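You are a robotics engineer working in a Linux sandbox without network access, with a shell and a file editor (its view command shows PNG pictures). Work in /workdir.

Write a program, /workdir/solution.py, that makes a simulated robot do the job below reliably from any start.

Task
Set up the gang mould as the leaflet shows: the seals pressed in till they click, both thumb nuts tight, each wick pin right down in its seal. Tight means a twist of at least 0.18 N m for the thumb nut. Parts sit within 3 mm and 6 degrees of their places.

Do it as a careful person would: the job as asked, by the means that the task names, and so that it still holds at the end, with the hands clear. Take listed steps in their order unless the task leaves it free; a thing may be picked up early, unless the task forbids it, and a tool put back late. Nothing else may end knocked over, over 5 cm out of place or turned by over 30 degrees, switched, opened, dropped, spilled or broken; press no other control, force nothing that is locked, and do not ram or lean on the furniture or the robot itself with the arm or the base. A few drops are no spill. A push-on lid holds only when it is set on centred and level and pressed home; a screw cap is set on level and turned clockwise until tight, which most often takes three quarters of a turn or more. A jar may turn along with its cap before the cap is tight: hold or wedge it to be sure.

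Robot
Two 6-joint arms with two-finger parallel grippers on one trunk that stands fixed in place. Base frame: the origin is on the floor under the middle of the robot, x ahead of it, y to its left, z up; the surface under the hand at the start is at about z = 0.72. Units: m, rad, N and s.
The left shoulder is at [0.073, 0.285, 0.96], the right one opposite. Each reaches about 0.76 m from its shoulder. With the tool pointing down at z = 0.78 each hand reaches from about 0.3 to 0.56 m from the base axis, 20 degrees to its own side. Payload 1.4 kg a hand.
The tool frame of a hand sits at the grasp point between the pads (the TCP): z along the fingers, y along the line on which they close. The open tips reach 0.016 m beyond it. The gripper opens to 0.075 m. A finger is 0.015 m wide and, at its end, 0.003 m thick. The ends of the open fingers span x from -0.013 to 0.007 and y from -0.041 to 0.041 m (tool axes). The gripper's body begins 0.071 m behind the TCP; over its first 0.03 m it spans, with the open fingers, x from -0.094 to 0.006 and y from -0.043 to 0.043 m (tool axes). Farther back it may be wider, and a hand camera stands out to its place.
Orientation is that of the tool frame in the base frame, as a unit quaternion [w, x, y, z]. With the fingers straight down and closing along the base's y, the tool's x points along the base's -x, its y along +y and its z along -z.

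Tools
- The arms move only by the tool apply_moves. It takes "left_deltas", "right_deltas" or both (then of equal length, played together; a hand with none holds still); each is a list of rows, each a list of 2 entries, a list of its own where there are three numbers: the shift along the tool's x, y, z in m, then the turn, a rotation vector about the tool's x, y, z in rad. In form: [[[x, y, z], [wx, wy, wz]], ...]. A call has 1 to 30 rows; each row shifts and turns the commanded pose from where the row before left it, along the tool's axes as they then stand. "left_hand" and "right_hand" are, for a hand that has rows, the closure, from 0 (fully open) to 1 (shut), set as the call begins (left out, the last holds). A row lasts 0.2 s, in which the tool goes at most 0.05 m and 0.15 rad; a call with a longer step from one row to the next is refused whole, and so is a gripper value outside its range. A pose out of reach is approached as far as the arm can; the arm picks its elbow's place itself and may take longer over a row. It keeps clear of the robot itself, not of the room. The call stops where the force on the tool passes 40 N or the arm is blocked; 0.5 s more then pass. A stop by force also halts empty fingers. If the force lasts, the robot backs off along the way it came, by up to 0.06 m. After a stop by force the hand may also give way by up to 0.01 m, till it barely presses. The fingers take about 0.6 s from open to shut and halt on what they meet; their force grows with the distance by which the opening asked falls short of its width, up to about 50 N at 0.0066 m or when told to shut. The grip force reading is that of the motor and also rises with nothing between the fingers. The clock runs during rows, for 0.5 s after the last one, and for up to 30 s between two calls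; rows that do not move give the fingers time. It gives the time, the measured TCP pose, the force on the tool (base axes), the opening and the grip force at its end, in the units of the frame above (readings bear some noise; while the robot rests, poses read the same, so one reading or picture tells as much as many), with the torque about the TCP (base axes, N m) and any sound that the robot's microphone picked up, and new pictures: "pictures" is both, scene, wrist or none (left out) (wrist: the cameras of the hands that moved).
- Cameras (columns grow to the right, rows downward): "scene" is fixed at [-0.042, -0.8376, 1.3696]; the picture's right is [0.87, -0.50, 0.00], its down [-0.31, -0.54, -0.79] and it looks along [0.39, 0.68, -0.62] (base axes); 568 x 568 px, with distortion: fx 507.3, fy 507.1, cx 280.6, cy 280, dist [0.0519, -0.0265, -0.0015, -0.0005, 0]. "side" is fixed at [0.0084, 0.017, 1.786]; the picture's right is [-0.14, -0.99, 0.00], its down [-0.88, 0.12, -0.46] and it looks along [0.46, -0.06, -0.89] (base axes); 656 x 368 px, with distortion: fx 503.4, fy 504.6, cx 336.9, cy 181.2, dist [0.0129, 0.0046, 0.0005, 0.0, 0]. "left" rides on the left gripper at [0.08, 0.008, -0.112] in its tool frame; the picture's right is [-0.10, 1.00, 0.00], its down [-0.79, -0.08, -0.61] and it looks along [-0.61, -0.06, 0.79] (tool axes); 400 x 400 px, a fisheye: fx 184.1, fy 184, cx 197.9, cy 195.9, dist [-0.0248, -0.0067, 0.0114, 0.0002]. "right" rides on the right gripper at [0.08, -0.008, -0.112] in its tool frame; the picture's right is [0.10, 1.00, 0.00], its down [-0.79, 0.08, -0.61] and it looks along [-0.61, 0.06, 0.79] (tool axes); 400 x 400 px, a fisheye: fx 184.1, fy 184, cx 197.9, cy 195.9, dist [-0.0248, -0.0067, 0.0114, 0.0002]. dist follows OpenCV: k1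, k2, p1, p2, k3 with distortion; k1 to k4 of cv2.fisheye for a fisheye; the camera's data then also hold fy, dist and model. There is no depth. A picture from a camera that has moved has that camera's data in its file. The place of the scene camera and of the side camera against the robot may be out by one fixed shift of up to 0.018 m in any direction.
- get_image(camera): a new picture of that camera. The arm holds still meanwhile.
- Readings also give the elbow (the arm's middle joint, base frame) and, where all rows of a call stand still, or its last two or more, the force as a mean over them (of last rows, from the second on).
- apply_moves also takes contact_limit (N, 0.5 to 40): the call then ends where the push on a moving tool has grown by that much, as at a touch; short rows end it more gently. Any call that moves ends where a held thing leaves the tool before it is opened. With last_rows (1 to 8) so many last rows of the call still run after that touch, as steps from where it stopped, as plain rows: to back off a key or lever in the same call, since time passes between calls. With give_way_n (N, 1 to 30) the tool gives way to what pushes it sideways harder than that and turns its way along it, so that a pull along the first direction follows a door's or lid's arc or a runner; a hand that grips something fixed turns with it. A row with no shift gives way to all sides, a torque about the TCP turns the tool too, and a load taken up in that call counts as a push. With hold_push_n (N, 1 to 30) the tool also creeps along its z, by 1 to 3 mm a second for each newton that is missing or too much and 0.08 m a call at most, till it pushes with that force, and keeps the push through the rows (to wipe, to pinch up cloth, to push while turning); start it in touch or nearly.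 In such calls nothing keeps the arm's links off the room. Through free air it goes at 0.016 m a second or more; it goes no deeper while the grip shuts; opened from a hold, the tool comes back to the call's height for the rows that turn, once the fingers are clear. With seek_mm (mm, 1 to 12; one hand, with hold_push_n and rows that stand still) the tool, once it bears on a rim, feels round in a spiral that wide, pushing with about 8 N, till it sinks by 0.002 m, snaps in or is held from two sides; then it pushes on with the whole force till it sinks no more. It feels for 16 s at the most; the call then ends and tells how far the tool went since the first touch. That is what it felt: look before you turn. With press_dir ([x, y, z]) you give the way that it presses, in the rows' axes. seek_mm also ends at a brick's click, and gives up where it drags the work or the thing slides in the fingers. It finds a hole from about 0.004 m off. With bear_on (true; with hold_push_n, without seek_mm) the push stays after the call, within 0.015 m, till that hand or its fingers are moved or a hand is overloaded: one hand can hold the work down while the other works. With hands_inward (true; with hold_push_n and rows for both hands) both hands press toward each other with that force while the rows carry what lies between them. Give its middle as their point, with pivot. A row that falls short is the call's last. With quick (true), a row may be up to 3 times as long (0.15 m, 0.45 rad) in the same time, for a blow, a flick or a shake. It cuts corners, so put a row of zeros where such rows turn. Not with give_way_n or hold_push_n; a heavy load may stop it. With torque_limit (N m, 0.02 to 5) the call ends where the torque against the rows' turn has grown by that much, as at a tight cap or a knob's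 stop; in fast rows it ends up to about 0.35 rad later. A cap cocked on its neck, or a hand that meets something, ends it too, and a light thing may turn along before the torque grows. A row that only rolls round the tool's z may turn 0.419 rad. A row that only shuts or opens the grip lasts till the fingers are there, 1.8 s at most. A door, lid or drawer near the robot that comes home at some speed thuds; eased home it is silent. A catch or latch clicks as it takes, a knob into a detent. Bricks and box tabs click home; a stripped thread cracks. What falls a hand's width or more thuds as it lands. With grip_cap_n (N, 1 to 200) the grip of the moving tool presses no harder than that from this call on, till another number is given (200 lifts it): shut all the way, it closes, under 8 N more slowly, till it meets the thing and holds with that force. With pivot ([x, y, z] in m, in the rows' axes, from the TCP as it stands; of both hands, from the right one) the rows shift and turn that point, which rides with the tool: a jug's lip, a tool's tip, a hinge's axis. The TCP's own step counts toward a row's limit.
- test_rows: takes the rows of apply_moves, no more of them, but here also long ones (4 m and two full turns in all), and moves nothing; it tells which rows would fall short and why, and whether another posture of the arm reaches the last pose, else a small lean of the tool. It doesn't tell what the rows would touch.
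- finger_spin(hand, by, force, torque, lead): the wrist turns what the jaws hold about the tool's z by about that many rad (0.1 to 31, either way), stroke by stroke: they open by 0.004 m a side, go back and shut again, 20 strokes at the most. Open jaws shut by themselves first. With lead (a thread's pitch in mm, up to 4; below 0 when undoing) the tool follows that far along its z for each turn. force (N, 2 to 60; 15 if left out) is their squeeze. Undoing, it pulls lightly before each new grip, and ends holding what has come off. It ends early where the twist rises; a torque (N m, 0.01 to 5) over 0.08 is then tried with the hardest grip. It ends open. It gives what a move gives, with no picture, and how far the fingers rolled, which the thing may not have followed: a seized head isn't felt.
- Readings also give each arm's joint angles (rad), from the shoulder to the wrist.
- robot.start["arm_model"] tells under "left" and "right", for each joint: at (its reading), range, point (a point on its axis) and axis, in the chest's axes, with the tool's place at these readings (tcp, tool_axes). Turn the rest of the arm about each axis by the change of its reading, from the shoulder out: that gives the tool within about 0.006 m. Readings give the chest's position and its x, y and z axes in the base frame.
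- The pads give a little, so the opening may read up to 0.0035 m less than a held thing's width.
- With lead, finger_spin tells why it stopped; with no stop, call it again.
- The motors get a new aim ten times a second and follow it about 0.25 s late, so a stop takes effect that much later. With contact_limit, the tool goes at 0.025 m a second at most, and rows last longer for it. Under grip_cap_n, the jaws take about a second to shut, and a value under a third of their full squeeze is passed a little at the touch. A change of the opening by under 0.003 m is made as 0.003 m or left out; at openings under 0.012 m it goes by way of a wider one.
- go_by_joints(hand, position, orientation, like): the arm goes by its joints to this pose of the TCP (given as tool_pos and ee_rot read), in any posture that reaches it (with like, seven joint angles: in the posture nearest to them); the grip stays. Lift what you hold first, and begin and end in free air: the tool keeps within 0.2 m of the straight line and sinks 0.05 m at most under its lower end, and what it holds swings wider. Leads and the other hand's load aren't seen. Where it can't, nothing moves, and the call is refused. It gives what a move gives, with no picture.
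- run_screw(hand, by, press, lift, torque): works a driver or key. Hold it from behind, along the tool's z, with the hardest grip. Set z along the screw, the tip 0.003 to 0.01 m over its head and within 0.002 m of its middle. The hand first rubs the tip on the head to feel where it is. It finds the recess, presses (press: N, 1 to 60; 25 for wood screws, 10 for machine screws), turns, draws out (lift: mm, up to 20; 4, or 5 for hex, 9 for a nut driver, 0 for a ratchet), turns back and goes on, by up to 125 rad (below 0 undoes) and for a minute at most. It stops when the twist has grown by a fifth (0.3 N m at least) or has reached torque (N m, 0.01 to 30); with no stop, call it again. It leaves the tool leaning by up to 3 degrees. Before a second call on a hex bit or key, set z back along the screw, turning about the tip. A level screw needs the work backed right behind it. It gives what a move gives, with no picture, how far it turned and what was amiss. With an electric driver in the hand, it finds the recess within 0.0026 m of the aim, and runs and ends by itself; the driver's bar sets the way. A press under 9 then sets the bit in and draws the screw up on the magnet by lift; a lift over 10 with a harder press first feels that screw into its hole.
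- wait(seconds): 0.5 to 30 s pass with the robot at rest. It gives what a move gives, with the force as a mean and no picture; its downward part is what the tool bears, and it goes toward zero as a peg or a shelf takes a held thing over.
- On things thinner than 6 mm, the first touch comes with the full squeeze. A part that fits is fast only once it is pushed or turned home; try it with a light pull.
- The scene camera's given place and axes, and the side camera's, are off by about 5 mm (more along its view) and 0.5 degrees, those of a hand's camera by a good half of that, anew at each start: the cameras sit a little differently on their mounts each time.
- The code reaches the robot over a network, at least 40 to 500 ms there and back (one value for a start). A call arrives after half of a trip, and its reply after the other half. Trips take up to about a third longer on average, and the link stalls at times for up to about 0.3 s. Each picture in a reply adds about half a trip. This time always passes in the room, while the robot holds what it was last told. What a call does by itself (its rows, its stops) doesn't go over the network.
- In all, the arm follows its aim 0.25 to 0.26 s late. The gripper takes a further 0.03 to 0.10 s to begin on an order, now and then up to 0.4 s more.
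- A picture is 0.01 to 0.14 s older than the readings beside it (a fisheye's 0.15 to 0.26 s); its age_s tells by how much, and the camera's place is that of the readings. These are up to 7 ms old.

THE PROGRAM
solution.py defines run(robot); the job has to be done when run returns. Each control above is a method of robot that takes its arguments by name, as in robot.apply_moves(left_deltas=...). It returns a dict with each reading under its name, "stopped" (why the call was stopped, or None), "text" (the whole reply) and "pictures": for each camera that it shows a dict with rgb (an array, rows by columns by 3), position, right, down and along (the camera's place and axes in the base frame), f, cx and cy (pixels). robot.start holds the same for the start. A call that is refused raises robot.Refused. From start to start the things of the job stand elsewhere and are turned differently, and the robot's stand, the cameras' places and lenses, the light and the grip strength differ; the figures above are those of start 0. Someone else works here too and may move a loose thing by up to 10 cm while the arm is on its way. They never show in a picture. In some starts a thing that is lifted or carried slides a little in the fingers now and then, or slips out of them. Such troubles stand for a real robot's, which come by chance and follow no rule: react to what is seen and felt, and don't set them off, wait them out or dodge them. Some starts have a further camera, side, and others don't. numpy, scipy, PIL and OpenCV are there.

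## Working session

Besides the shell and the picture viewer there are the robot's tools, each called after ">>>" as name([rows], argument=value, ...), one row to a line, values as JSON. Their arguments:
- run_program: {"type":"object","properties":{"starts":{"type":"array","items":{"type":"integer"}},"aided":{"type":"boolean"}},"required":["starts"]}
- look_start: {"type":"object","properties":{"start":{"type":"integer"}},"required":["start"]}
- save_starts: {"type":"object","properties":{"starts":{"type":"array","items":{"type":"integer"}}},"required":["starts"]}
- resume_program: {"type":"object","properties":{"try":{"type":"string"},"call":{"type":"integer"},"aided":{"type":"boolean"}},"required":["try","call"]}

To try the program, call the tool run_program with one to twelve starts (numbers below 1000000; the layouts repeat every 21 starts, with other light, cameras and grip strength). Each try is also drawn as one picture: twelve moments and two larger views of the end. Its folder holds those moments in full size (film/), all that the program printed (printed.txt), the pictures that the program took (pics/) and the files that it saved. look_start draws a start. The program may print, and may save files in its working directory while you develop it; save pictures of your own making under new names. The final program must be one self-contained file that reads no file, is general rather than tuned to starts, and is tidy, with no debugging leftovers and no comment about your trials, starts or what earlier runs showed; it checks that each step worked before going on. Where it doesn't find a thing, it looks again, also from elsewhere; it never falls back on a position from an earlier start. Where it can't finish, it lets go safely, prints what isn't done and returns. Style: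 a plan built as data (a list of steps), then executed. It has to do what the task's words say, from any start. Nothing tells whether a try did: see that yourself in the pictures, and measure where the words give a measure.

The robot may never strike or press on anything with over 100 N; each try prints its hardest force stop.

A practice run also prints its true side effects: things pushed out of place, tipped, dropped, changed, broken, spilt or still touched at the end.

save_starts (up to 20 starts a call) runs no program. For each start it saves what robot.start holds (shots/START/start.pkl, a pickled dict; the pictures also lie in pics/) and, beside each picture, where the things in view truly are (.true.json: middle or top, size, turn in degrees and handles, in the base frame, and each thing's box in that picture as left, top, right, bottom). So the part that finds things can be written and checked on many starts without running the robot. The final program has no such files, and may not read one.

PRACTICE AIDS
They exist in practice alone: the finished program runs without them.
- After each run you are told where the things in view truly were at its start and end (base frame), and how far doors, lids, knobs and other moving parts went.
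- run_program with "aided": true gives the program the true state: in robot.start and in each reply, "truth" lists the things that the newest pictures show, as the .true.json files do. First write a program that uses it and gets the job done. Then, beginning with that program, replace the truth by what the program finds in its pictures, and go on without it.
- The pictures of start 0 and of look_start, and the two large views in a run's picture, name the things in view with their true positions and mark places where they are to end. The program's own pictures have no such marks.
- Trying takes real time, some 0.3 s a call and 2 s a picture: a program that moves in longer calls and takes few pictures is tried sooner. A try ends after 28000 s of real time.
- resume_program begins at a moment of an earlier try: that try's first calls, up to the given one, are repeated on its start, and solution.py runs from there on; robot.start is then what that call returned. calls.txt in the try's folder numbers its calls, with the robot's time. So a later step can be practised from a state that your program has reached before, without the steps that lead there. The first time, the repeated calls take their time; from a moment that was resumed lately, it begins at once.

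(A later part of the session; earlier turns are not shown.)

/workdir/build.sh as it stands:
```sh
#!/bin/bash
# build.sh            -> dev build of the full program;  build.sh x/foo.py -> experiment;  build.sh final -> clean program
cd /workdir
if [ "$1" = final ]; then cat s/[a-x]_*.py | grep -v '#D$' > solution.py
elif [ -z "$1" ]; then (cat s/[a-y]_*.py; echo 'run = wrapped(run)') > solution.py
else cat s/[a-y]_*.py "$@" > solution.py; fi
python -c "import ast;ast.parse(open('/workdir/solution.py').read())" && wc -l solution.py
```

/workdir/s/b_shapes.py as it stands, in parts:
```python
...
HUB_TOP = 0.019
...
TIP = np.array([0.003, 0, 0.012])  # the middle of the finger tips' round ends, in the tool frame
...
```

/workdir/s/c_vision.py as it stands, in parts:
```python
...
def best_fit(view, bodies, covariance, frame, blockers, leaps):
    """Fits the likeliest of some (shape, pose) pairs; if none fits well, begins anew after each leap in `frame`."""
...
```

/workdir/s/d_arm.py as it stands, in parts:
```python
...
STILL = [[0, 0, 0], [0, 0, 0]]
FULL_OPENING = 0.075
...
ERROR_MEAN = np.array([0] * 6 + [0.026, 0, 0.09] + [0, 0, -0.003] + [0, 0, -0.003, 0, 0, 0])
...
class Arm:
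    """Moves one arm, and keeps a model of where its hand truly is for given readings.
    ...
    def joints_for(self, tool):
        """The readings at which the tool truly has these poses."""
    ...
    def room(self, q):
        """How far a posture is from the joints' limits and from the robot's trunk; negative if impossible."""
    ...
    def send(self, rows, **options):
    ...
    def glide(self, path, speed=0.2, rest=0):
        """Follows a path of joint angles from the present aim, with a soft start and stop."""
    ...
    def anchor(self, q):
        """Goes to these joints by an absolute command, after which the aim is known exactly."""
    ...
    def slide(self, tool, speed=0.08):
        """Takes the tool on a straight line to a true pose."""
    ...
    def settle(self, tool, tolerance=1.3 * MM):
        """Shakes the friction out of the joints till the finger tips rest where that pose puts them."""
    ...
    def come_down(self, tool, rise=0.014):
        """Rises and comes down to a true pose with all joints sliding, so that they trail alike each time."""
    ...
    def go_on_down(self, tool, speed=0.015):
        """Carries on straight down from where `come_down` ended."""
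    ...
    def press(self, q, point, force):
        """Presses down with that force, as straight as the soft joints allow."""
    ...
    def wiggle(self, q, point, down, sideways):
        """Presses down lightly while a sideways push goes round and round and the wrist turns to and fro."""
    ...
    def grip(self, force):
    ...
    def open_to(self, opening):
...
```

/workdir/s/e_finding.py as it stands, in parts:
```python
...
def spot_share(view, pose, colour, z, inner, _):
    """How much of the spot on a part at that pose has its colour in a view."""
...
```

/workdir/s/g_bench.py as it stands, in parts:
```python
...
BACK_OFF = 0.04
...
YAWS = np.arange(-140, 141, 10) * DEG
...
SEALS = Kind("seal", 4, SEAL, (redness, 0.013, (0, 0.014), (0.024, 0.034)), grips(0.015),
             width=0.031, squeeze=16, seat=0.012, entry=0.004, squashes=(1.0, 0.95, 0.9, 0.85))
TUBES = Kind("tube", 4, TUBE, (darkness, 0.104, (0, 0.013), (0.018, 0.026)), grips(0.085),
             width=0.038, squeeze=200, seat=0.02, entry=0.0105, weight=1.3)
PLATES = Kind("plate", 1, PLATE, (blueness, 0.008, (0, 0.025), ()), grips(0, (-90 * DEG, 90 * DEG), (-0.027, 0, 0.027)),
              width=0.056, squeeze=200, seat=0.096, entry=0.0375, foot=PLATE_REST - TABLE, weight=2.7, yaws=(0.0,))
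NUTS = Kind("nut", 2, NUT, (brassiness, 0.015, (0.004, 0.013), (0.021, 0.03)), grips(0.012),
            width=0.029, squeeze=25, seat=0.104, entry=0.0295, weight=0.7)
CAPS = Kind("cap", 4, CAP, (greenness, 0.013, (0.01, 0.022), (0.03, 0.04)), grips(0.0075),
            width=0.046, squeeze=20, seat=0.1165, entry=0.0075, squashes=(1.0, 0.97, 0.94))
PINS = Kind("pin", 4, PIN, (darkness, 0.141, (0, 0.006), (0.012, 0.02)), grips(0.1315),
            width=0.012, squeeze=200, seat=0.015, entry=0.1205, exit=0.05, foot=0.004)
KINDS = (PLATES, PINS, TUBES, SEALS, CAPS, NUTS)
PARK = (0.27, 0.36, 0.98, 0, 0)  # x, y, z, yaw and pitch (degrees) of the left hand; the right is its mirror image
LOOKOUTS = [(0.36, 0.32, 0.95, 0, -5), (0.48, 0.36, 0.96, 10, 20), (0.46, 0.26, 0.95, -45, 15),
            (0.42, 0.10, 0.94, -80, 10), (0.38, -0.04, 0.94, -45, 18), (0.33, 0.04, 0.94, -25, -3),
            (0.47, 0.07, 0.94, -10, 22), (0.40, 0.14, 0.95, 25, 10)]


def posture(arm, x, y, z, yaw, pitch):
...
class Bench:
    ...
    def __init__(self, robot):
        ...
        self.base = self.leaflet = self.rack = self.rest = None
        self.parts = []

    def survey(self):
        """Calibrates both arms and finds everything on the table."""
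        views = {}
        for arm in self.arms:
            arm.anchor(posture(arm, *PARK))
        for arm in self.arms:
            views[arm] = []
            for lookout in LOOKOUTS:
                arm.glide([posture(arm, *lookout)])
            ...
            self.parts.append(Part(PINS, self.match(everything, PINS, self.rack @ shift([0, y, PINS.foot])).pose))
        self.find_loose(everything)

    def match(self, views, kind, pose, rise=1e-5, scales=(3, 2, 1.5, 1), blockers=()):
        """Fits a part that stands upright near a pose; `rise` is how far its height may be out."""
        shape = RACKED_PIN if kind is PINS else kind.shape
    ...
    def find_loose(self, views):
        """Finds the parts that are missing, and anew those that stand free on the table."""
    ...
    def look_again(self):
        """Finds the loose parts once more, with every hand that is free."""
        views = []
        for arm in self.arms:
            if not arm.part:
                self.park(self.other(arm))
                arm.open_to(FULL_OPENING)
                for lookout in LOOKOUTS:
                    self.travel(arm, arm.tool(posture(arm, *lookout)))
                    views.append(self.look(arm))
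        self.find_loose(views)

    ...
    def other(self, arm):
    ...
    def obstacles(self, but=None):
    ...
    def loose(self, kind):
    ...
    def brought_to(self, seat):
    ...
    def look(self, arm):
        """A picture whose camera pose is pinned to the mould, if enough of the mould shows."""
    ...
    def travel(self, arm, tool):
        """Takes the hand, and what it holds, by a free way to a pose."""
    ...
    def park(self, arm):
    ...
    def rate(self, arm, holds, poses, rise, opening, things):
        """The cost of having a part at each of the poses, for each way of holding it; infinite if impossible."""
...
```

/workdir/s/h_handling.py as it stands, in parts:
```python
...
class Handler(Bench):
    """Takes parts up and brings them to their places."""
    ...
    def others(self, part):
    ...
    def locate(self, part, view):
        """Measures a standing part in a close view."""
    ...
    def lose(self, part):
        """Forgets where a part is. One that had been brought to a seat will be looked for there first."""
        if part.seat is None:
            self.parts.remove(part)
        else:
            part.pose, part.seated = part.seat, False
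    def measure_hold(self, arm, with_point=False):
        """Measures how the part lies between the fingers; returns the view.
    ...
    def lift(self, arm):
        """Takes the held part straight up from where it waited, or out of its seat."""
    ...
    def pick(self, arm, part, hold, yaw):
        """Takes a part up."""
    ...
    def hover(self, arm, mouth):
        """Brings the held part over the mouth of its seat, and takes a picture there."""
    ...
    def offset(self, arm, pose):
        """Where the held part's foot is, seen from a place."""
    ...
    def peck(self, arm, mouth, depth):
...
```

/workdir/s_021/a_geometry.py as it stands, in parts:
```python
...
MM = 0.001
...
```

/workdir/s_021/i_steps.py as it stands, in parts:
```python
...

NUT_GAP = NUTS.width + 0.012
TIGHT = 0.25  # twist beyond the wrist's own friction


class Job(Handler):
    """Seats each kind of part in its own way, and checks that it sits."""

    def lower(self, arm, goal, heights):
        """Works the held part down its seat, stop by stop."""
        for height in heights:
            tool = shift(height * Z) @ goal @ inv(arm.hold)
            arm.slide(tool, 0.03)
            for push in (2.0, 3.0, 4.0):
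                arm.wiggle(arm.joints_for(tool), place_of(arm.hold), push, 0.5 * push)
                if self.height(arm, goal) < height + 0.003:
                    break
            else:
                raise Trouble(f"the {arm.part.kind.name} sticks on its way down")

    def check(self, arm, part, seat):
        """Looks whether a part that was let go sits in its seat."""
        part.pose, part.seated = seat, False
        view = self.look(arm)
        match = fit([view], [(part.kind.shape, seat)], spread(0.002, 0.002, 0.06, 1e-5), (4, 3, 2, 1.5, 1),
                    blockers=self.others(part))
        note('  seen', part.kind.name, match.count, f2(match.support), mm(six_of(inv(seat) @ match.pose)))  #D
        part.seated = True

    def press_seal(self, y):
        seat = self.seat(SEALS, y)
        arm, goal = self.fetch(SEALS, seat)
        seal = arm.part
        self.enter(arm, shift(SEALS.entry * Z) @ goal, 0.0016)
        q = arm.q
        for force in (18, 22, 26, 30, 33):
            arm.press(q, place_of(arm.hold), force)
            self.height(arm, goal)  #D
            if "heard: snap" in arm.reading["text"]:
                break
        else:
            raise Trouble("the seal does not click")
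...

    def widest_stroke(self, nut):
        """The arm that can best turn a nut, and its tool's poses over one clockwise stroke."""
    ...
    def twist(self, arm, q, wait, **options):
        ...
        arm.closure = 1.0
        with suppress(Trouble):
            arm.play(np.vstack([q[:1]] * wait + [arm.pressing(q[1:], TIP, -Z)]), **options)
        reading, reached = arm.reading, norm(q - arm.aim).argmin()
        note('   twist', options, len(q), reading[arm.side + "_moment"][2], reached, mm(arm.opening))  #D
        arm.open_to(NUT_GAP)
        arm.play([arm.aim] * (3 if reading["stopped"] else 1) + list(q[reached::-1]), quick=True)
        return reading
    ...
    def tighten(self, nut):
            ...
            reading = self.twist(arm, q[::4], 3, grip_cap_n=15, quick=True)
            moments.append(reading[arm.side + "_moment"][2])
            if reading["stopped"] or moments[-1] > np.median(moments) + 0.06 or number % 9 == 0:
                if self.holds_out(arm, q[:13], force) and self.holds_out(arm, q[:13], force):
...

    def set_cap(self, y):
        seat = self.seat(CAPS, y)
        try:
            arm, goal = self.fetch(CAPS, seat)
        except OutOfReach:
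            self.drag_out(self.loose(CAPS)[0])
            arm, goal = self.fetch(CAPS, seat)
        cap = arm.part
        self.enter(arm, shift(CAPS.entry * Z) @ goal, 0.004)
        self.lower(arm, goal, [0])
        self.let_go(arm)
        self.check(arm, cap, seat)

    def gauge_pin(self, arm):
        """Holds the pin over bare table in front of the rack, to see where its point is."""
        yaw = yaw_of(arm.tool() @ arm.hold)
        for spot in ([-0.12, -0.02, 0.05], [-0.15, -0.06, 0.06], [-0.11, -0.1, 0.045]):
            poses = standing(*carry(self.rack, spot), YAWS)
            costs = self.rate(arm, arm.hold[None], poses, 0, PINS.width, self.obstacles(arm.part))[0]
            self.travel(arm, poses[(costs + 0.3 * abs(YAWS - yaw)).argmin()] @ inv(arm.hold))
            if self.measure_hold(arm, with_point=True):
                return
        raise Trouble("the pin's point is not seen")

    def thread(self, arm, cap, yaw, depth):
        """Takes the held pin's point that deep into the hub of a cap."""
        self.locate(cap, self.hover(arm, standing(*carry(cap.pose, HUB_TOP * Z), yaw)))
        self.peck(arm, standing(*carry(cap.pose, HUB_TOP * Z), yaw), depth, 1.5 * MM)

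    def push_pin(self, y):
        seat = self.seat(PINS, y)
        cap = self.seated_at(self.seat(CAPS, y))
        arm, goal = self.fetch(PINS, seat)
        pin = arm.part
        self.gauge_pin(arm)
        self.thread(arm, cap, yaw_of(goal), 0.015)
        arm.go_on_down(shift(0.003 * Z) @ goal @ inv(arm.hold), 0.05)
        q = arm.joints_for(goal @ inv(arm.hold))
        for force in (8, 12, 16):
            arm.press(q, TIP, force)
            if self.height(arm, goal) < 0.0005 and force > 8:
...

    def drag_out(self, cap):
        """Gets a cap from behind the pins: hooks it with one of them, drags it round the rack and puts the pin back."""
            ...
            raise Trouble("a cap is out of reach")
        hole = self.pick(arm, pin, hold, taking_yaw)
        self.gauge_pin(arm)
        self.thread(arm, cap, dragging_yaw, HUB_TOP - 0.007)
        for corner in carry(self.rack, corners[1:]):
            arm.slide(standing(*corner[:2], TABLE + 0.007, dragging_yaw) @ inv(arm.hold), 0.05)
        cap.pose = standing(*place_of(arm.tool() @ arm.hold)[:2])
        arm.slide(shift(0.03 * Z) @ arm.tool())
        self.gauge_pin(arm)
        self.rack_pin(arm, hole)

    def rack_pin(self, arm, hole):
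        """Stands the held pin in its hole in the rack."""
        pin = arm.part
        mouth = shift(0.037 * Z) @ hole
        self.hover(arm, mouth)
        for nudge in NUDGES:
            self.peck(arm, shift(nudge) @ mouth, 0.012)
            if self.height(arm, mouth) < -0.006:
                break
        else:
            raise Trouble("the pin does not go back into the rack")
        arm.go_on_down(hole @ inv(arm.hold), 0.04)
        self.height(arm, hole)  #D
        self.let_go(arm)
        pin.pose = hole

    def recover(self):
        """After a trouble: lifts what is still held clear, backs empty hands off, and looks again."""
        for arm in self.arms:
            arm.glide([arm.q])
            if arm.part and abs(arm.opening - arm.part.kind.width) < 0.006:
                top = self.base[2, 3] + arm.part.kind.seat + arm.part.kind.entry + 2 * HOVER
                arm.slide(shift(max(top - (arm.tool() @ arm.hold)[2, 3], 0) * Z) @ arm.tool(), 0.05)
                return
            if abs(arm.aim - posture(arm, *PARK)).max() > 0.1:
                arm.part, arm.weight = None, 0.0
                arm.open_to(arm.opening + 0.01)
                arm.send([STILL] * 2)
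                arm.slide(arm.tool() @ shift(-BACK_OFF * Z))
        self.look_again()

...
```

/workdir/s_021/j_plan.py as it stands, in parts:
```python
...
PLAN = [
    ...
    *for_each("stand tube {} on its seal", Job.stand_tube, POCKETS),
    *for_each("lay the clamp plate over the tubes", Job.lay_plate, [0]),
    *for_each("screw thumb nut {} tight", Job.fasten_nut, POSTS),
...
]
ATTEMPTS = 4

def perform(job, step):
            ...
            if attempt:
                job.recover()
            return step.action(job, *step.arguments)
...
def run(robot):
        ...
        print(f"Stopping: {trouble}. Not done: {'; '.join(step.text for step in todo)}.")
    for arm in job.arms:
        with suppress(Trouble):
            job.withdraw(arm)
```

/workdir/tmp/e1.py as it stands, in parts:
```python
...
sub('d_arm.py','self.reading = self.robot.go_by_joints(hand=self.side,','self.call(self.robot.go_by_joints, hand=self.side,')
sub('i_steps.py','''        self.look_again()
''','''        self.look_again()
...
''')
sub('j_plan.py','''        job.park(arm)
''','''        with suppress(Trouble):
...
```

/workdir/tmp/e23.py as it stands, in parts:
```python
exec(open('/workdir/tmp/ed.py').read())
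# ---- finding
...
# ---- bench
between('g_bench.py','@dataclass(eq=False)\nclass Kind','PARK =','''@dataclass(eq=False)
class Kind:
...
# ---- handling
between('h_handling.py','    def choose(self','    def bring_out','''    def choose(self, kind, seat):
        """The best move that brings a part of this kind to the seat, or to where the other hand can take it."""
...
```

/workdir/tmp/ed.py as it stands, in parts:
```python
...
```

```bash
cd /workdir && cat > tmp/e24.py <<'EOF'
exec(open('/workdir/tmp/ed.py').read())
between('i_steps.py','NUT_GAP =','    def widest_stroke','''NUT_GAP = NUTS.width + 0.012
TIGHT = 0.25  # twist beyond the wrist's own friction
ASTRAY = shift(MM * np.array(list(product((-6, 0, 6), (-6, 0, 6), (0, 7, 14)))))
PIN_NUDGES = shift(MM * np.array([[[0, 0, 0], [3, 0, 0], [-3, 0, 0]], [[0, 0, 0], [0, 3, 0], [0, -3, 0]],
                                  [[0, 0, 0], [5, 0, 0], [-5, 0, 0]]]))


class Job(Handler):
    """Seats each kind of part in its own way, and checks that it sits."""

    def lower(self, arm, goal, heights):
        """Works the held part down its seat, stop by stop."""
        for height in heights:
            tool = shift(height * Z) @ goal @ inv(arm.hold)
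            arm.slide(tool, 0.03)
            for push in (2.0, 3.0, 4.0):
                arm.wiggle(arm.joints_for(tool), place_of(arm.hold), push, 0.5 * push)
                if self.is_down(arm, goal, height + 0.003):
                    break
            else:
                raise Trouble(f"the {arm.part.kind.name} sticks on its way down")

    def sits(self, arm, part, proud=0.0):
        """Looks whether a part that was let go is in its seat, or at most `proud` above it."""
        kind, view = part.kind, self.look(arm)
        frame = part.seat @ shift(kind.spot[1] * Z)
        match = best_fit(view, [(kind.shape, part.seat @ shift(proud / 2 * Z))], spread(0.002, 0.002 + proud / 3, 0.03, 1e-5),
                         frame @ shift(proud / 2 * Z), self.others(part), ASTRAY)
        part.pose, offset = match.pose @ shift(-kind.spot[1] * Z), place_of(match.pose - frame)
        note('  seen', kind.name, match.count, f2([match.support, spot_share(view, part.pose, *kind.spot)]), mm(six_of(inv(frame) @ match.pose)))  #D
        if match.support < 0.4 or spot_share(view, part.pose, *kind.spot) < 0.15:
            self.parts.remove(part)
            raise Trouble(f"the {kind.name} is not at its place")
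        return norm(offset - np.clip(offset[2], 0, proud) * Z) < 0.0045 and (part.clicked or kind is not SEALS)

    def face(self, part):
        """Brings a camera close to the seat of a part; returns its arm."""
        kind, seating = part.kind, self.seating(part.kind, part.seat, part)
        arm = min(self.arms, key=lambda arm: seating[arm].min())
        k, j = np.unravel_index(seating[arm].argmin(), seating[arm].shape)
        self.park(self.other(arm))
        arm.open_to(kind.width + 0.012)
        self.travel(arm, part.seat @ turn(2, kind.yaws[j]) @ inv(kind.holds[k]) @ shift(-BACK_OFF * Z))
        return arm

    def put(self, kind, y, insert, proud=0.0):
        """Sees to it that a part of this kind sits in its seat, and returns it. `insert` takes it in, in the hand."""
        seat = self.seat(kind, y)
        part = self.brought_to(seat)
        if part and part.seated:
            return part
        for arm in self.arms:
            if arm.part and arm.part is not part:
                self.put_back(arm)
        if not part or part in [arm.part for arm in self.arms] or not self.sits(self.face(part), part, proud):
            arm, goal = self.fetch(kind, seat)
            part = arm.part
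            part.seat = seat
            insert(arm, goal)
            self.let_go(arm)
            if not self.sits(arm, part, proud):
                raise Trouble(f"the {kind.name} does not sit right")
        part.pose, part.seated = seat, True
        return part

    def press_seal(self, y):
        def insert(arm, goal):
            self.enter(arm, shift(SEALS.entry * Z) @ goal, 0.0016)
            q = arm.q
            for force in (18, 22, 26, 30, 33):
                arm.press(q, place_of(arm.hold), force)
                self.is_down(arm, goal, 0)  #D
                if arm.part.clicked:
                    return
            raise Trouble("the seal does not click")

        self.put(SEALS, y, insert)

    def stand_tube(self, y):
        def insert(arm, goal):
            self.enter(arm, shift(TUBES.entry * Z) @ goal, 0.0045)
            self.lower(arm, goal, [0])

        self.put(TUBES, y, insert)

    def lay_plate(self):
        def insert(arm, goal):
            self.travel(arm, shift(0.55 * place_of(self.rest - goal) * [1, 1, 0] + 0.06 * Z) @ goal @ inv(arm.hold))
            self.measure_hold(arm)
            self.enter(arm, shift(PLATES.entry * Z) @ goal, 0.0045)
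            self.lower(arm, goal, [0.02, 0.01, 0])

        self.put(PLATES, 0, insert)

    def fasten_nut(self, y):
        def insert(arm, goal):
            self.enter(arm, shift(NUTS.entry * Z) @ goal, 0.0045)
            self.lower(arm, goal, [0.015, 0.007])

        nut = self.put(NUTS, y, insert, proud=0.008)
        nut.seated = False
        if not self.sits(self.tighten(nut), nut):
            raise Trouble("the nut is not down on the plate")
        nut.pose, nut.seated = nut.seat, True

''')
sub('i_steps.py','''            moments.append(reading[arm.side + "_moment"][2])
''','''            if reading[arm.side + "_gripper_width"] < NUTS.width / 2 and not reading["stopped"]:
                raise Trouble("the fingers miss the nut")
            moments.append(reading[arm.side + "_moment"][2])
''')
between('i_steps.py','    def set_cap(self','    def drag_out','''    def set_cap(self, y):
        def insert(arm, goal):
            self.enter(arm, shift(CAPS.entry * Z) @ goal, 0.004)
            self.lower(arm, goal, [0])

        try:
            return self.put(CAPS, y, insert)
        except OutOfReach:
            if not self.loose(CAPS):
                raise
            self.drag_out(self.loose(CAPS)[0])
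            return self.put(CAPS, y, insert)

    def gauge_pin(self, arm):
        """Holds the pin over bare table in front of the rack, to see where its point is."""
        yaw = yaw_of(arm.tool() @ arm.hold)
        for spot in 2 * ([-0.12, -0.02, 0.05], [-0.15, -0.06, 0.06], [-0.11, -0.1, 0.045]):
            poses = standing(*carry(self.rack, spot), YAWS)
            costs = self.rate(arm, arm.hold[None], poses, 0, PINS.width, self.obstacles(arm.part))[0]
            self.travel(arm, poses[(costs + 0.3 * abs(YAWS - yaw)).argmin()] @ inv(arm.hold))
            if self.measure_hold(arm, with_point=True):
                return
        raise Trouble("the pin's point is not seen")

    def thread(self, arm, mouth, cap=None):
        """Gets the held pin's point into a hole. The hub of a cap is measured anew from close by."""
        for nudges in PIN_NUDGES:
            self.gauge_pin(arm)
            view = self.hover(arm, mouth)
            if cap:
                self.locate(cap, view)
                mouth = standing(*carry(cap.pose, HUB_TOP * Z), yaw_of(mouth))
            for aim in mouth @ nudges:
                self.peck(arm, aim, 0.012)
                if not self.is_down(arm, aim, -0.008):
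                    arm.wiggle(arm.joints_for(shift(-0.006 * Z) @ aim @ inv(arm.hold)), TIP, 2.0, 0.9)
                    if not self.is_down(arm, aim, -0.008):
                        continue
                return
            arm.come_down(shift(2 * HOVER * Z) @ mouth @ inv(arm.hold))
        raise Trouble("the pin's point does not go into its hole")

    def push_pin(self, y):
        def insert(arm, goal):
            self.thread(arm, shift(PINS.entry * Z) @ goal, cap)
            arm.go_on_down(shift(0.003 * Z) @ goal @ inv(arm.hold), 0.05)
            self.is_down(arm, goal, 0)  #D
            q = arm.joints_for(goal @ inv(arm.hold))
            for force in (8, 12, 16):
                arm.press(q, TIP, force)
                if self.is_down(arm, goal, 0.001, 0.01) and force > 8:
                    return
            if not self.is_down(arm, goal, 0.004, 0.012):
                raise Trouble("the pin does not go down into its seal")

        cap = self.set_cap(y)
        self.put(PINS, y, insert)

''')
between('i_steps.py','        hole = self.pick(arm, pin',None,'''        self.pick(arm, pin, hold, taking_yaw)
        self.thread(arm, standing(*carry(cap.pose, HUB_TOP * Z), dragging_yaw), cap)
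        for corner in carry(self.rack, corners[1:]):
            arm.slide(standing(*corner[:2], TABLE + 0.007, dragging_yaw) @ inv(arm.hold), 0.05)
        cap.pose = standing(*place_of(arm.tool() @ arm.hold)[:2])
        arm.slide(shift(0.03 * Z) @ arm.tool())
        self.put_back(arm)

    def put_back(self, arm):
        """Returns the held part to where it was taken from."""
        part = arm.part
        part.seat = None
        if part.kind is PINS:
            self.thread(arm, shift(0.037 * Z) @ part.home)
            arm.go_on_down(part.home @ inv(arm.hold), 0.04)
            self.is_down(arm, part.home, 0)  #D
            self.let_go(arm)
            part.pose = standing(*place_of(part.home))
        else:
            self.set_down(arm, part.home)

    def recover(self, afresh):
        """After a trouble: lifts what is still held clear, or puts it back to begin afresh, and frees empty hands."""
        for arm in self.arms:
            part = arm.part
            arm.glide([arm.q])
            if part and abs(arm.opening - part.kind.width) < 0.006 and not part.clicked:
                self.lift(arm)
                if afresh:
                    self.put_back(arm)
            elif abs(arm.aim - posture(arm, *PARK)).max() > 0.1:
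                if part:
                    self.lose(part)
                arm.part, arm.weight = None, 0.0
                arm.open_to(arm.opening + 0.01)
                arm.send([STILL] * 2)
                arm.slide(arm.tool() @ shift(-BACK_OFF * Z))
        if self.rack is not None and any(map(self.missing, KINDS)):
            self.look_again()


''')
sub('j_plan.py','''    *for_each("lay the clamp plate over the tubes", Job.lay_plate, [0]),''','''    Step("lay the clamp plate over the tubes", Job.lay_plate),''')
sub('j_plan.py','ATTEMPTS = 4','ATTEMPTS = 6')
sub('j_plan.py','job.recover()','job.recover(afresh=attempt % 2 == 0)')
sub('j_plan.py','''    for arm in job.arms:
        with suppress(Trouble):
            job.withdraw(arm)
''','''        with suppress(Trouble):
            job.recover(afresh=True)
    for arm in job.arms:
        with suppress(Trouble):
            job.park(arm)
''')
EOF
python tmp/e24.py; ./build.sh; grep -n "seated_at\|self.height\|\.check(\|PIN_ROOT" s/*.py
```

```text
1885 solution.py
```

```bash
cd /workdir && cat > tmp/e25.py <<'EOF'
exec(open('/workdir/tmp/ed.py').read())
sub('i_steps.py','''                if afresh:
''','''                if afresh or part.seat is None:
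''')
sub('i_steps.py','''                arm.send([STILL] * 2)
                arm.slide(arm.tool() @ shift(-BACK_OFF * Z))
        if self.rack''','''                arm.send([STILL] * 2)
                with suppress(Trouble):
                    arm.slide(arm.tool() @ shift(-BACK_OFF * Z))
        if self.rack''')
sub('h_handling.py','''        if part.seat is None:
            part.home = part.pose @ turn(2, yaw)
''','''        part.clicked = False
        if part.seat is None:
            part.home = part.pose @ turn(2, yaw)
''')
sub('g_bench.py','''        self.parts = []

    def survey''','''        self.parts = []
        self.searches = 0

    def lookouts(self):
        """The places to look from, a little different for each search."""
        self.searches += 1
        return LOOKOUTS + DETOURS[(self.searches - 1) % len(DETOURS)]

    def survey''')
sub('g_bench.py','''LOOKOUTS = [(0.36, 0.32, 0.95, 0, -5), (0.48, 0.36, 0.96, 10, 20), (0.46, 0.26, 0.95, -45, 15),
            (0.42, 0.10, 0.94, -80, 10), (0.38, -0.04, 0.94, -45, 18), (0.33, 0.04, 0.94, -25, -3),
            (0.47, 0.07, 0.94, -10, 22), (0.40, 0.14, 0.95, 25, 10)]
''','''LOOKOUTS = np.array([(0.36, 0.32, 0.95, 0, -5), (0.48, 0.36, 0.96, 10, 20), (0.46, 0.26, 0.95, -45, 15),
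                     (0.42, 0.10, 0.94, -80, 10), (0.38, -0.04, 0.94, -45, 18), (0.33, 0.04, 0.94, -25, -3),
                     (0.47, 0.07, 0.94, -10, 22), (0.40, 0.14, 0.95, 25, 10)])
DETOURS = np.array([(0, 0, 0, 0, 0), (-0.01, 0.02, 0.01, 10, 3), (-0.02, 0, 0.02, -10, 6)])
''')
sub('g_bench.py','''        views = {}
        for arm in self.arms:
            arm.anchor(posture(arm, *PARK))
        for arm in self.arms:
            views[arm] = []
            for lookout in LOOKOUTS:''','''        views, lookouts = {}, self.lookouts()
        for arm in self.arms:
            arm.errors = ERROR_MEAN
            arm.anchor(posture(arm, *PARK))
        for arm in self.arms:
            views[arm] = []
            for lookout in lookouts:''')
sub('g_bench.py','''        self.find_loose(everything)
''','''        self.find_loose(everything)
        if any(map(self.missing, KINDS)):
            self.look_again()
''')
sub('g_bench.py','''        views = []
        for arm in self.arms:
            if not arm.part:
                self.park(self.other(arm))
                arm.open_to(FULL_OPENING)
                for lookout in LOOKOUTS:
                    self.travel(arm, arm.tool(posture(arm, *lookout)))
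                    views.append(self.look(arm))
''','''        views, lookouts = [], self.lookouts()
        for arm in self.arms:
            if not arm.part:
                self.park(self.other(arm))
                for lookout in lookouts:
                    with suppress(Trouble):
                        self.travel(arm, arm.tool(posture(arm, *lookout)))
                        arm.open_to(FULL_OPENING)
                        views.append(self.look(arm))
''')
EOF
python tmp/e25.py; cat > x/exp_seal.py <<'EOF'
PLAN[:] = PLAN[:1] + PLAN[2:6]
_count = [0]
def take_hold(self, arm, kind, tool):
    _count[0] += 1
    variant = (_count[0] + int(os.getcwd().split('start')[-1])) % 4
    light, push = [(16, 0), (3, 8), (2, 12), (6, 14)][variant]
    for rise in (0, 0.003):
        arm.settle(shift(rise * Z) @ tool)
        arm.grip(light)
        note('   gripped', 'variant', variant, mm(arm.opening), arm.reading[arm.side + '_grasp_force'], mm(carry(arm.tool(), TIP) - carry(tool, TIP)))
        if arm.opening < kind.width + 0.0015:
            if push:
                arm.press(arm.q, TIP, push)
                note('   deep', mm(arm.opening), arm.reading[arm.side + '_grasp_force'], mm(carry(arm.tool(), TIP) - carry(tool, TIP)))
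                arm.grip(kind.squeeze)
                arm.glide([arm.q])
                note('   firm', mm(arm.opening), arm.reading[arm.side + '_grasp_force'], mm(carry(arm.tool(), TIP) - carry(tool, TIP)))
            return arm.opening > kind.width - 0.006
        arm.open_to(kind.width + 0.02)
        arm.send([STILL] * 2)
    return False
Handler.take_hold = take_hold
run = wrapped(run)
EOF
./build.sh x/exp_seal.py; python - <<'EOF'
exec(open('/workdir/tmp/core.py').read())
class R: start={'left_ee_rot':[0,0,1,0],'left_tool_pos':[.3,0,.97]}
a=Arm(R,'left')
for d in DETOURS: print(f2([a.room(posture(a,*l)) for l in LOOKOUTS+d]))
EOF
```

```text
1920 solution.py
[0.2, 0.47, 0.42, 0.31, 0.33, 0.14, 0.37, 0.35]
[0.23, 0.5, 0.49, 0.39, 0.43, 0.22, 0.45, 0.35]
[0.26, 0.56, 0.44, 0.33, 0.43, 0.23, 0.49, 0.42]
```

>>> run_program(starts=[89,92,95,97], aided=true)

```text
start 89: the program ran to its end; ended at 249 s after 150 calls; force stops 0; side effects: none; picture: runs/022_start89/film.png
truly, at the start (base frame, m): mould tube middle [0.313, 0.32, 0.772], turned -6.0 degrees; centring cap middle [0.209, 0.007, 0.729], turned -64.0 degrees; wick pin middle [0.509, -0.216, 0.797], turned -90.0 degrees; mould tube middle [0.62, 0.327, 0.772], turned 43.0 degrees; centring cap middle [0.392, -0.415, 0.729], turned -99.0 degrees; wick pin middle [0.509, -0.262, 0.797], turned -90.0 degrees; mould tube middle [0.541, 0.254, 0.772], turned 22.0 degrees; centring cap middle [0.586, -0.296, 0.729], turned -82.0 degrees; wick pin middle [0.51, -0.307, 0.797], turned -90.0 degrees; mould tube middle [0.49, 0.366, 0.772], turned 179.0 degrees; centring cap middle [0.251, -0.407, 0.729], turned 135.0 degrees; wick pin middle [0.511, -0.354, 0.797], turned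 -90.0 degrees; clamp plate middle [0.29, 0.015, 0.736], turned -90.0 degrees; tip seal middle [0.274, 0.225, 0.729], turned -71.0 degrees; tip seal middle [0.282, 0.388, 0.729], turned -28.0 degrees; tip seal middle [0.47, 0.222, 0.729], turned 122.0 degrees
truly, at the end (base frame, m): mould tube middle [0.313, 0.32, 0.772], turned -6.0 degrees; centring cap middle [0.209, 0.007, 0.729], turned -64.0 degrees; wick pin middle [0.509, -0.216, 0.797], turned -90.0 degrees; mould tube middle [0.62, 0.327, 0.772], turned 43.0 degrees; centring cap middle [0.392, -0.415, 0.729], turned -99.0 degrees; wick pin middle [0.509, -0.262, 0.797], turned -90.0 degrees; mould tube middle [0.541, 0.254, 0.772], turned 22.0 degrees; centring cap middle [0.586, -0.296, 0.729], turned -82.0 degrees; wick pin middle [0.51, -0.307, 0.797], turned -90.0 degrees; mould tube middle [0.49, 0.366, 0.772], turned 179.0 degrees; centring cap middle [0.251, -0.407, 0.729], turned 135.0 degrees; wick pin middle [0.511, -0.354, 0.797], turned -90.0 degrees; clamp plate middle [0.29, 0.015, 0.736], turned -90.0 degrees; tip seal middle [0.425, -0.066, 0.741], turned 48.0 degrees; tip seal middle [0.425, 0.042, 0.741], turned -150.0 degrees; tip seal middle [0.425, 0.096, 0.741], turned 110.0 degrees
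Could not yet press seal 1 in till it clicks: the seal does not click.

start 92: the program ran to its end; ended at 324 s after 147 calls; force stops 0; side effects: none; picture: runs/022_start92/film.png
truly, at the start (base frame, m): mould tube middle [0.254, 0.34, 0.772], turned 81.0 degrees; centring cap middle [0.424, -0.366, 0.729], turned -134.0 degrees; wick pin middle [0.559, -0.166, 0.797], turned -90.0 degrees; mould tube middle [0.64, 0.406, 0.772], turned -3.0 degrees; centring cap middle [0.432, -0.232, 0.729], turned -52.0 degrees; wick pin middle [0.559, -0.212, 0.797], turned -90.0 degrees; mould tube middle [0.505, 0.311, 0.772], turned -58.0 degrees; centring cap middle [0.339, -0.35, 0.729], turned -3.0 degrees; wick pin middle [0.56, -0.257, 0.797], turned -90.0 degrees; mould tube middle [0.327, 0.442, 0.772], turned -97.0 degrees; centring cap middle [0.324, -0.197, 0.729], turned 9.0 degrees; wick pin middle [0.561, -0.304, 0.797], turned -90.0 degrees; clamp plate middle [0.34, 0.065, 0.736], turned -90.0 degrees; tip seal middle [0.415, 0.295, 0.729], turned -69.0 degrees; tip seal middle [0.337, 0.328, 0.729], turned -62.0 degrees; tip seal middle [0.401, 0.224, 0.729], turned 2.0 degrees
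truly, at the end (base frame, m): mould tube middle [0.254, 0.34, 0.772], turned 81.0 degrees; centring cap middle [0.424, -0.366, 0.729], turned -134.0 degrees; wick pin middle [0.559, -0.166, 0.797], turned -90.0 degrees; mould tube middle [0.64, 0.406, 0.772], turned -3.0 degrees; centring cap middle [0.432, -0.232, 0.729], turned -52.0 degrees; wick pin middle [0.559, -0.212, 0.797], turned -90.0 degrees; mould tube middle [0.505, 0.311, 0.772], turned -58.0 degrees; centring cap middle [0.339, -0.35, 0.729], turned -3.0 degrees; wick pin middle [0.56, -0.257, 0.797], turned -90.0 degrees; mould tube middle [0.327, 0.442, 0.772], turned -97.0 degrees; centring cap middle [0.324, -0.197, 0.729], turned 9.0 degrees; wick pin middle [0.561, -0.304, 0.797], turned -90.0 degrees; clamp plate middle [0.34, 0.065, 0.736], turned -90.0 degrees; tip seal middle [0.475, 0.092, 0.741], turned 168.0 degrees; tip seal middle [0.475, 0.038, 0.741], turned -122.0 degrees; tip seal middle [0.475, 0.146, 0.741], turned -127.0 degrees

start 95: the program ran to its end; ended at 243 s after 136 calls; force stops 0; side effects: none; picture: runs/022_start95/film.png
truly, at the start (base frame, m): mould tube middle [0.463, 0.265, 0.772], turned -113.0 degrees; centring cap middle [0.357, -0.345, 0.729], turned 2.0 degrees; wick pin middle [0.559, -0.266, 0.797], turned -90.0 degrees; mould tube middle [0.643, 0.311, 0.772], turned 90.0 degrees; centring cap middle [0.472, -0.369, 0.729], turned 179.0 degrees; wick pin middle [0.559, -0.312, 0.797], turned -90.0 degrees; mould tube middle [0.424, 0.353, 0.772], turned 139.0 degrees; centring cap middle [0.251, -0.406, 0.729], turned -74.0 degrees; wick pin middle [0.56, -0.357, 0.797], turned -90.0 degrees; mould tube middle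 [0.278, 0.276, 0.772], turned -94.0 degrees; centring cap middle [0.249, -0.047, 0.729], turned 80.0 degrees; wick pin middle [0.561, -0.404, 0.797], turned -90.0 degrees; clamp plate middle [0.34, -0.037, 0.736], turned -92.0 degrees; tip seal middle [0.341, 0.159, 0.729], turned -96.0 degrees; tip seal middle [0.339, 0.401, 0.729], turned -53.0 degrees; tip seal middle [0.423, 0.166, 0.729], turned -103.0 degrees
truly, at the end (base frame, m): mould tube middle [0.463, 0.265, 0.772], turned -113.0 degrees; centring cap middle [0.357, -0.345, 0.729], turned 2.0 degrees; wick pin middle [0.559, -0.266, 0.797], turned -90.0 degrees; mould tube middle [0.643, 0.311, 0.772], turned 90.0 degrees; centring cap middle [0.472, -0.369, 0.729], turned 179.0 degrees; wick pin middle [0.559, -0.312, 0.797], turned -90.0 degrees; mould tube middle [0.424, 0.353, 0.772], turned 139.0 degrees; centring cap middle [0.251, -0.406, 0.729], turned -74.0 degrees; wick pin middle [0.56, -0.357, 0.797], turned -90.0 degrees; mould tube middle [0.278, 0.276, 0.772], turned -94.0 degrees; centring cap middle [0.249, -0.047, 0.729], turned 80.0 degrees; wick pin middle [0.561, -0.404, 0.797], turned -90.0 degrees; clamp plate middle [0.34, -0.037, 0.736], turned -92.0 degrees; tip seal middle [0.475, -0.116, 0.741], turned -87.0 degrees; tip seal middle [0.475, -0.062, 0.741], turned -63.0 degrees; tip seal middle [0.475, -0.008, 0.741], turned -156.0 degrees

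start 97: the program ran to its end; ended at 471 s after 250 calls; force stops 0; side effects: none; picture: runs/022_start97/film.png
truly, at the start (base frame, m): mould tube middle [0.511, 0.379, 0.772], turned 105.0 degrees; centring cap middle [0.354, -0.362, 0.729], turned -85.0 degrees; wick pin middle [0.609, -0.216, 0.797], turned -90.0 degrees; mould tube middle [0.344, 0.39, 0.772], turned 64.0 degrees; centring cap middle [0.312, -0.142, 0.729], turned -107.0 degrees; wick pin middle [0.609, -0.262, 0.797], turned -90.0 degrees; mould tube middle [0.508, 0.456, 0.772], turned 83.0 degrees; centring cap middle [0.656, -0.439, 0.729], turned -62.0 degrees; wick pin middle [0.61, -0.307, 0.797], turned -90.0 degrees; mould tube middle [0.586, 0.289, 0.772], turned 105.0 degrees; centring cap middle [0.546, -0.319, 0.729], turned 61.0 degrees; wick pin middle [0.611, -0.354, 0.797], turned -90.0 degrees; clamp plate middle [0.39, 0.015, 0.736], turned -90.0 degrees; tip seal middle [0.379, 0.289, 0.729], turned -107.0 degrees; tip seal middle [0.31, 0.231, 0.729], turned 169.0 degrees; tip seal middle [0.488, 0.241, 0.729], turned -53.0 degrees
truly, at the end (base frame, m): mould tube middle [0.511, 0.379, 0.772], turned 105.0 degrees; centring cap middle [0.354, -0.362, 0.729], turned -85.0 degrees; wick pin middle [0.609, -0.216, 0.797], turned -90.0 degrees; mould tube middle [0.344, 0.39, 0.772], turned 64.0 degrees; centring cap middle [0.312, -0.142, 0.729], turned -107.0 degrees; wick pin middle [0.609, -0.262, 0.797], turned -90.0 degrees; mould tube middle [0.508, 0.456, 0.772], turned 83.0 degrees; centring cap middle [0.656, -0.439, 0.729], turned -62.0 degrees; wick pin middle [0.61, -0.307, 0.797], turned -90.0 degrees; mould tube middle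 [0.586, 0.289, 0.772], turned 105.0 degrees; centring cap middle [0.546, -0.319, 0.729], turned 61.0 degrees; wick pin middle [0.611, -0.354, 0.797], turned -90.0 degrees; clamp plate middle [0.39, 0.015, 0.736], turned -90.0 degrees; tip seal middle [0.525, 0.096, 0.741], turned -180.0 degrees; tip seal middle [0.525, -0.012, 0.741], turned -163.0 degrees; tip seal middle [0.525, -0.066, 0.741], turned -116.0 degrees
Could not yet press seal 1 in till it clicks: the seal does not click.
Could not yet press seal 1 in till it clicks: the seal does not click.
Could not yet press seal 2 in till it clicks: the seal is not where it was.
```

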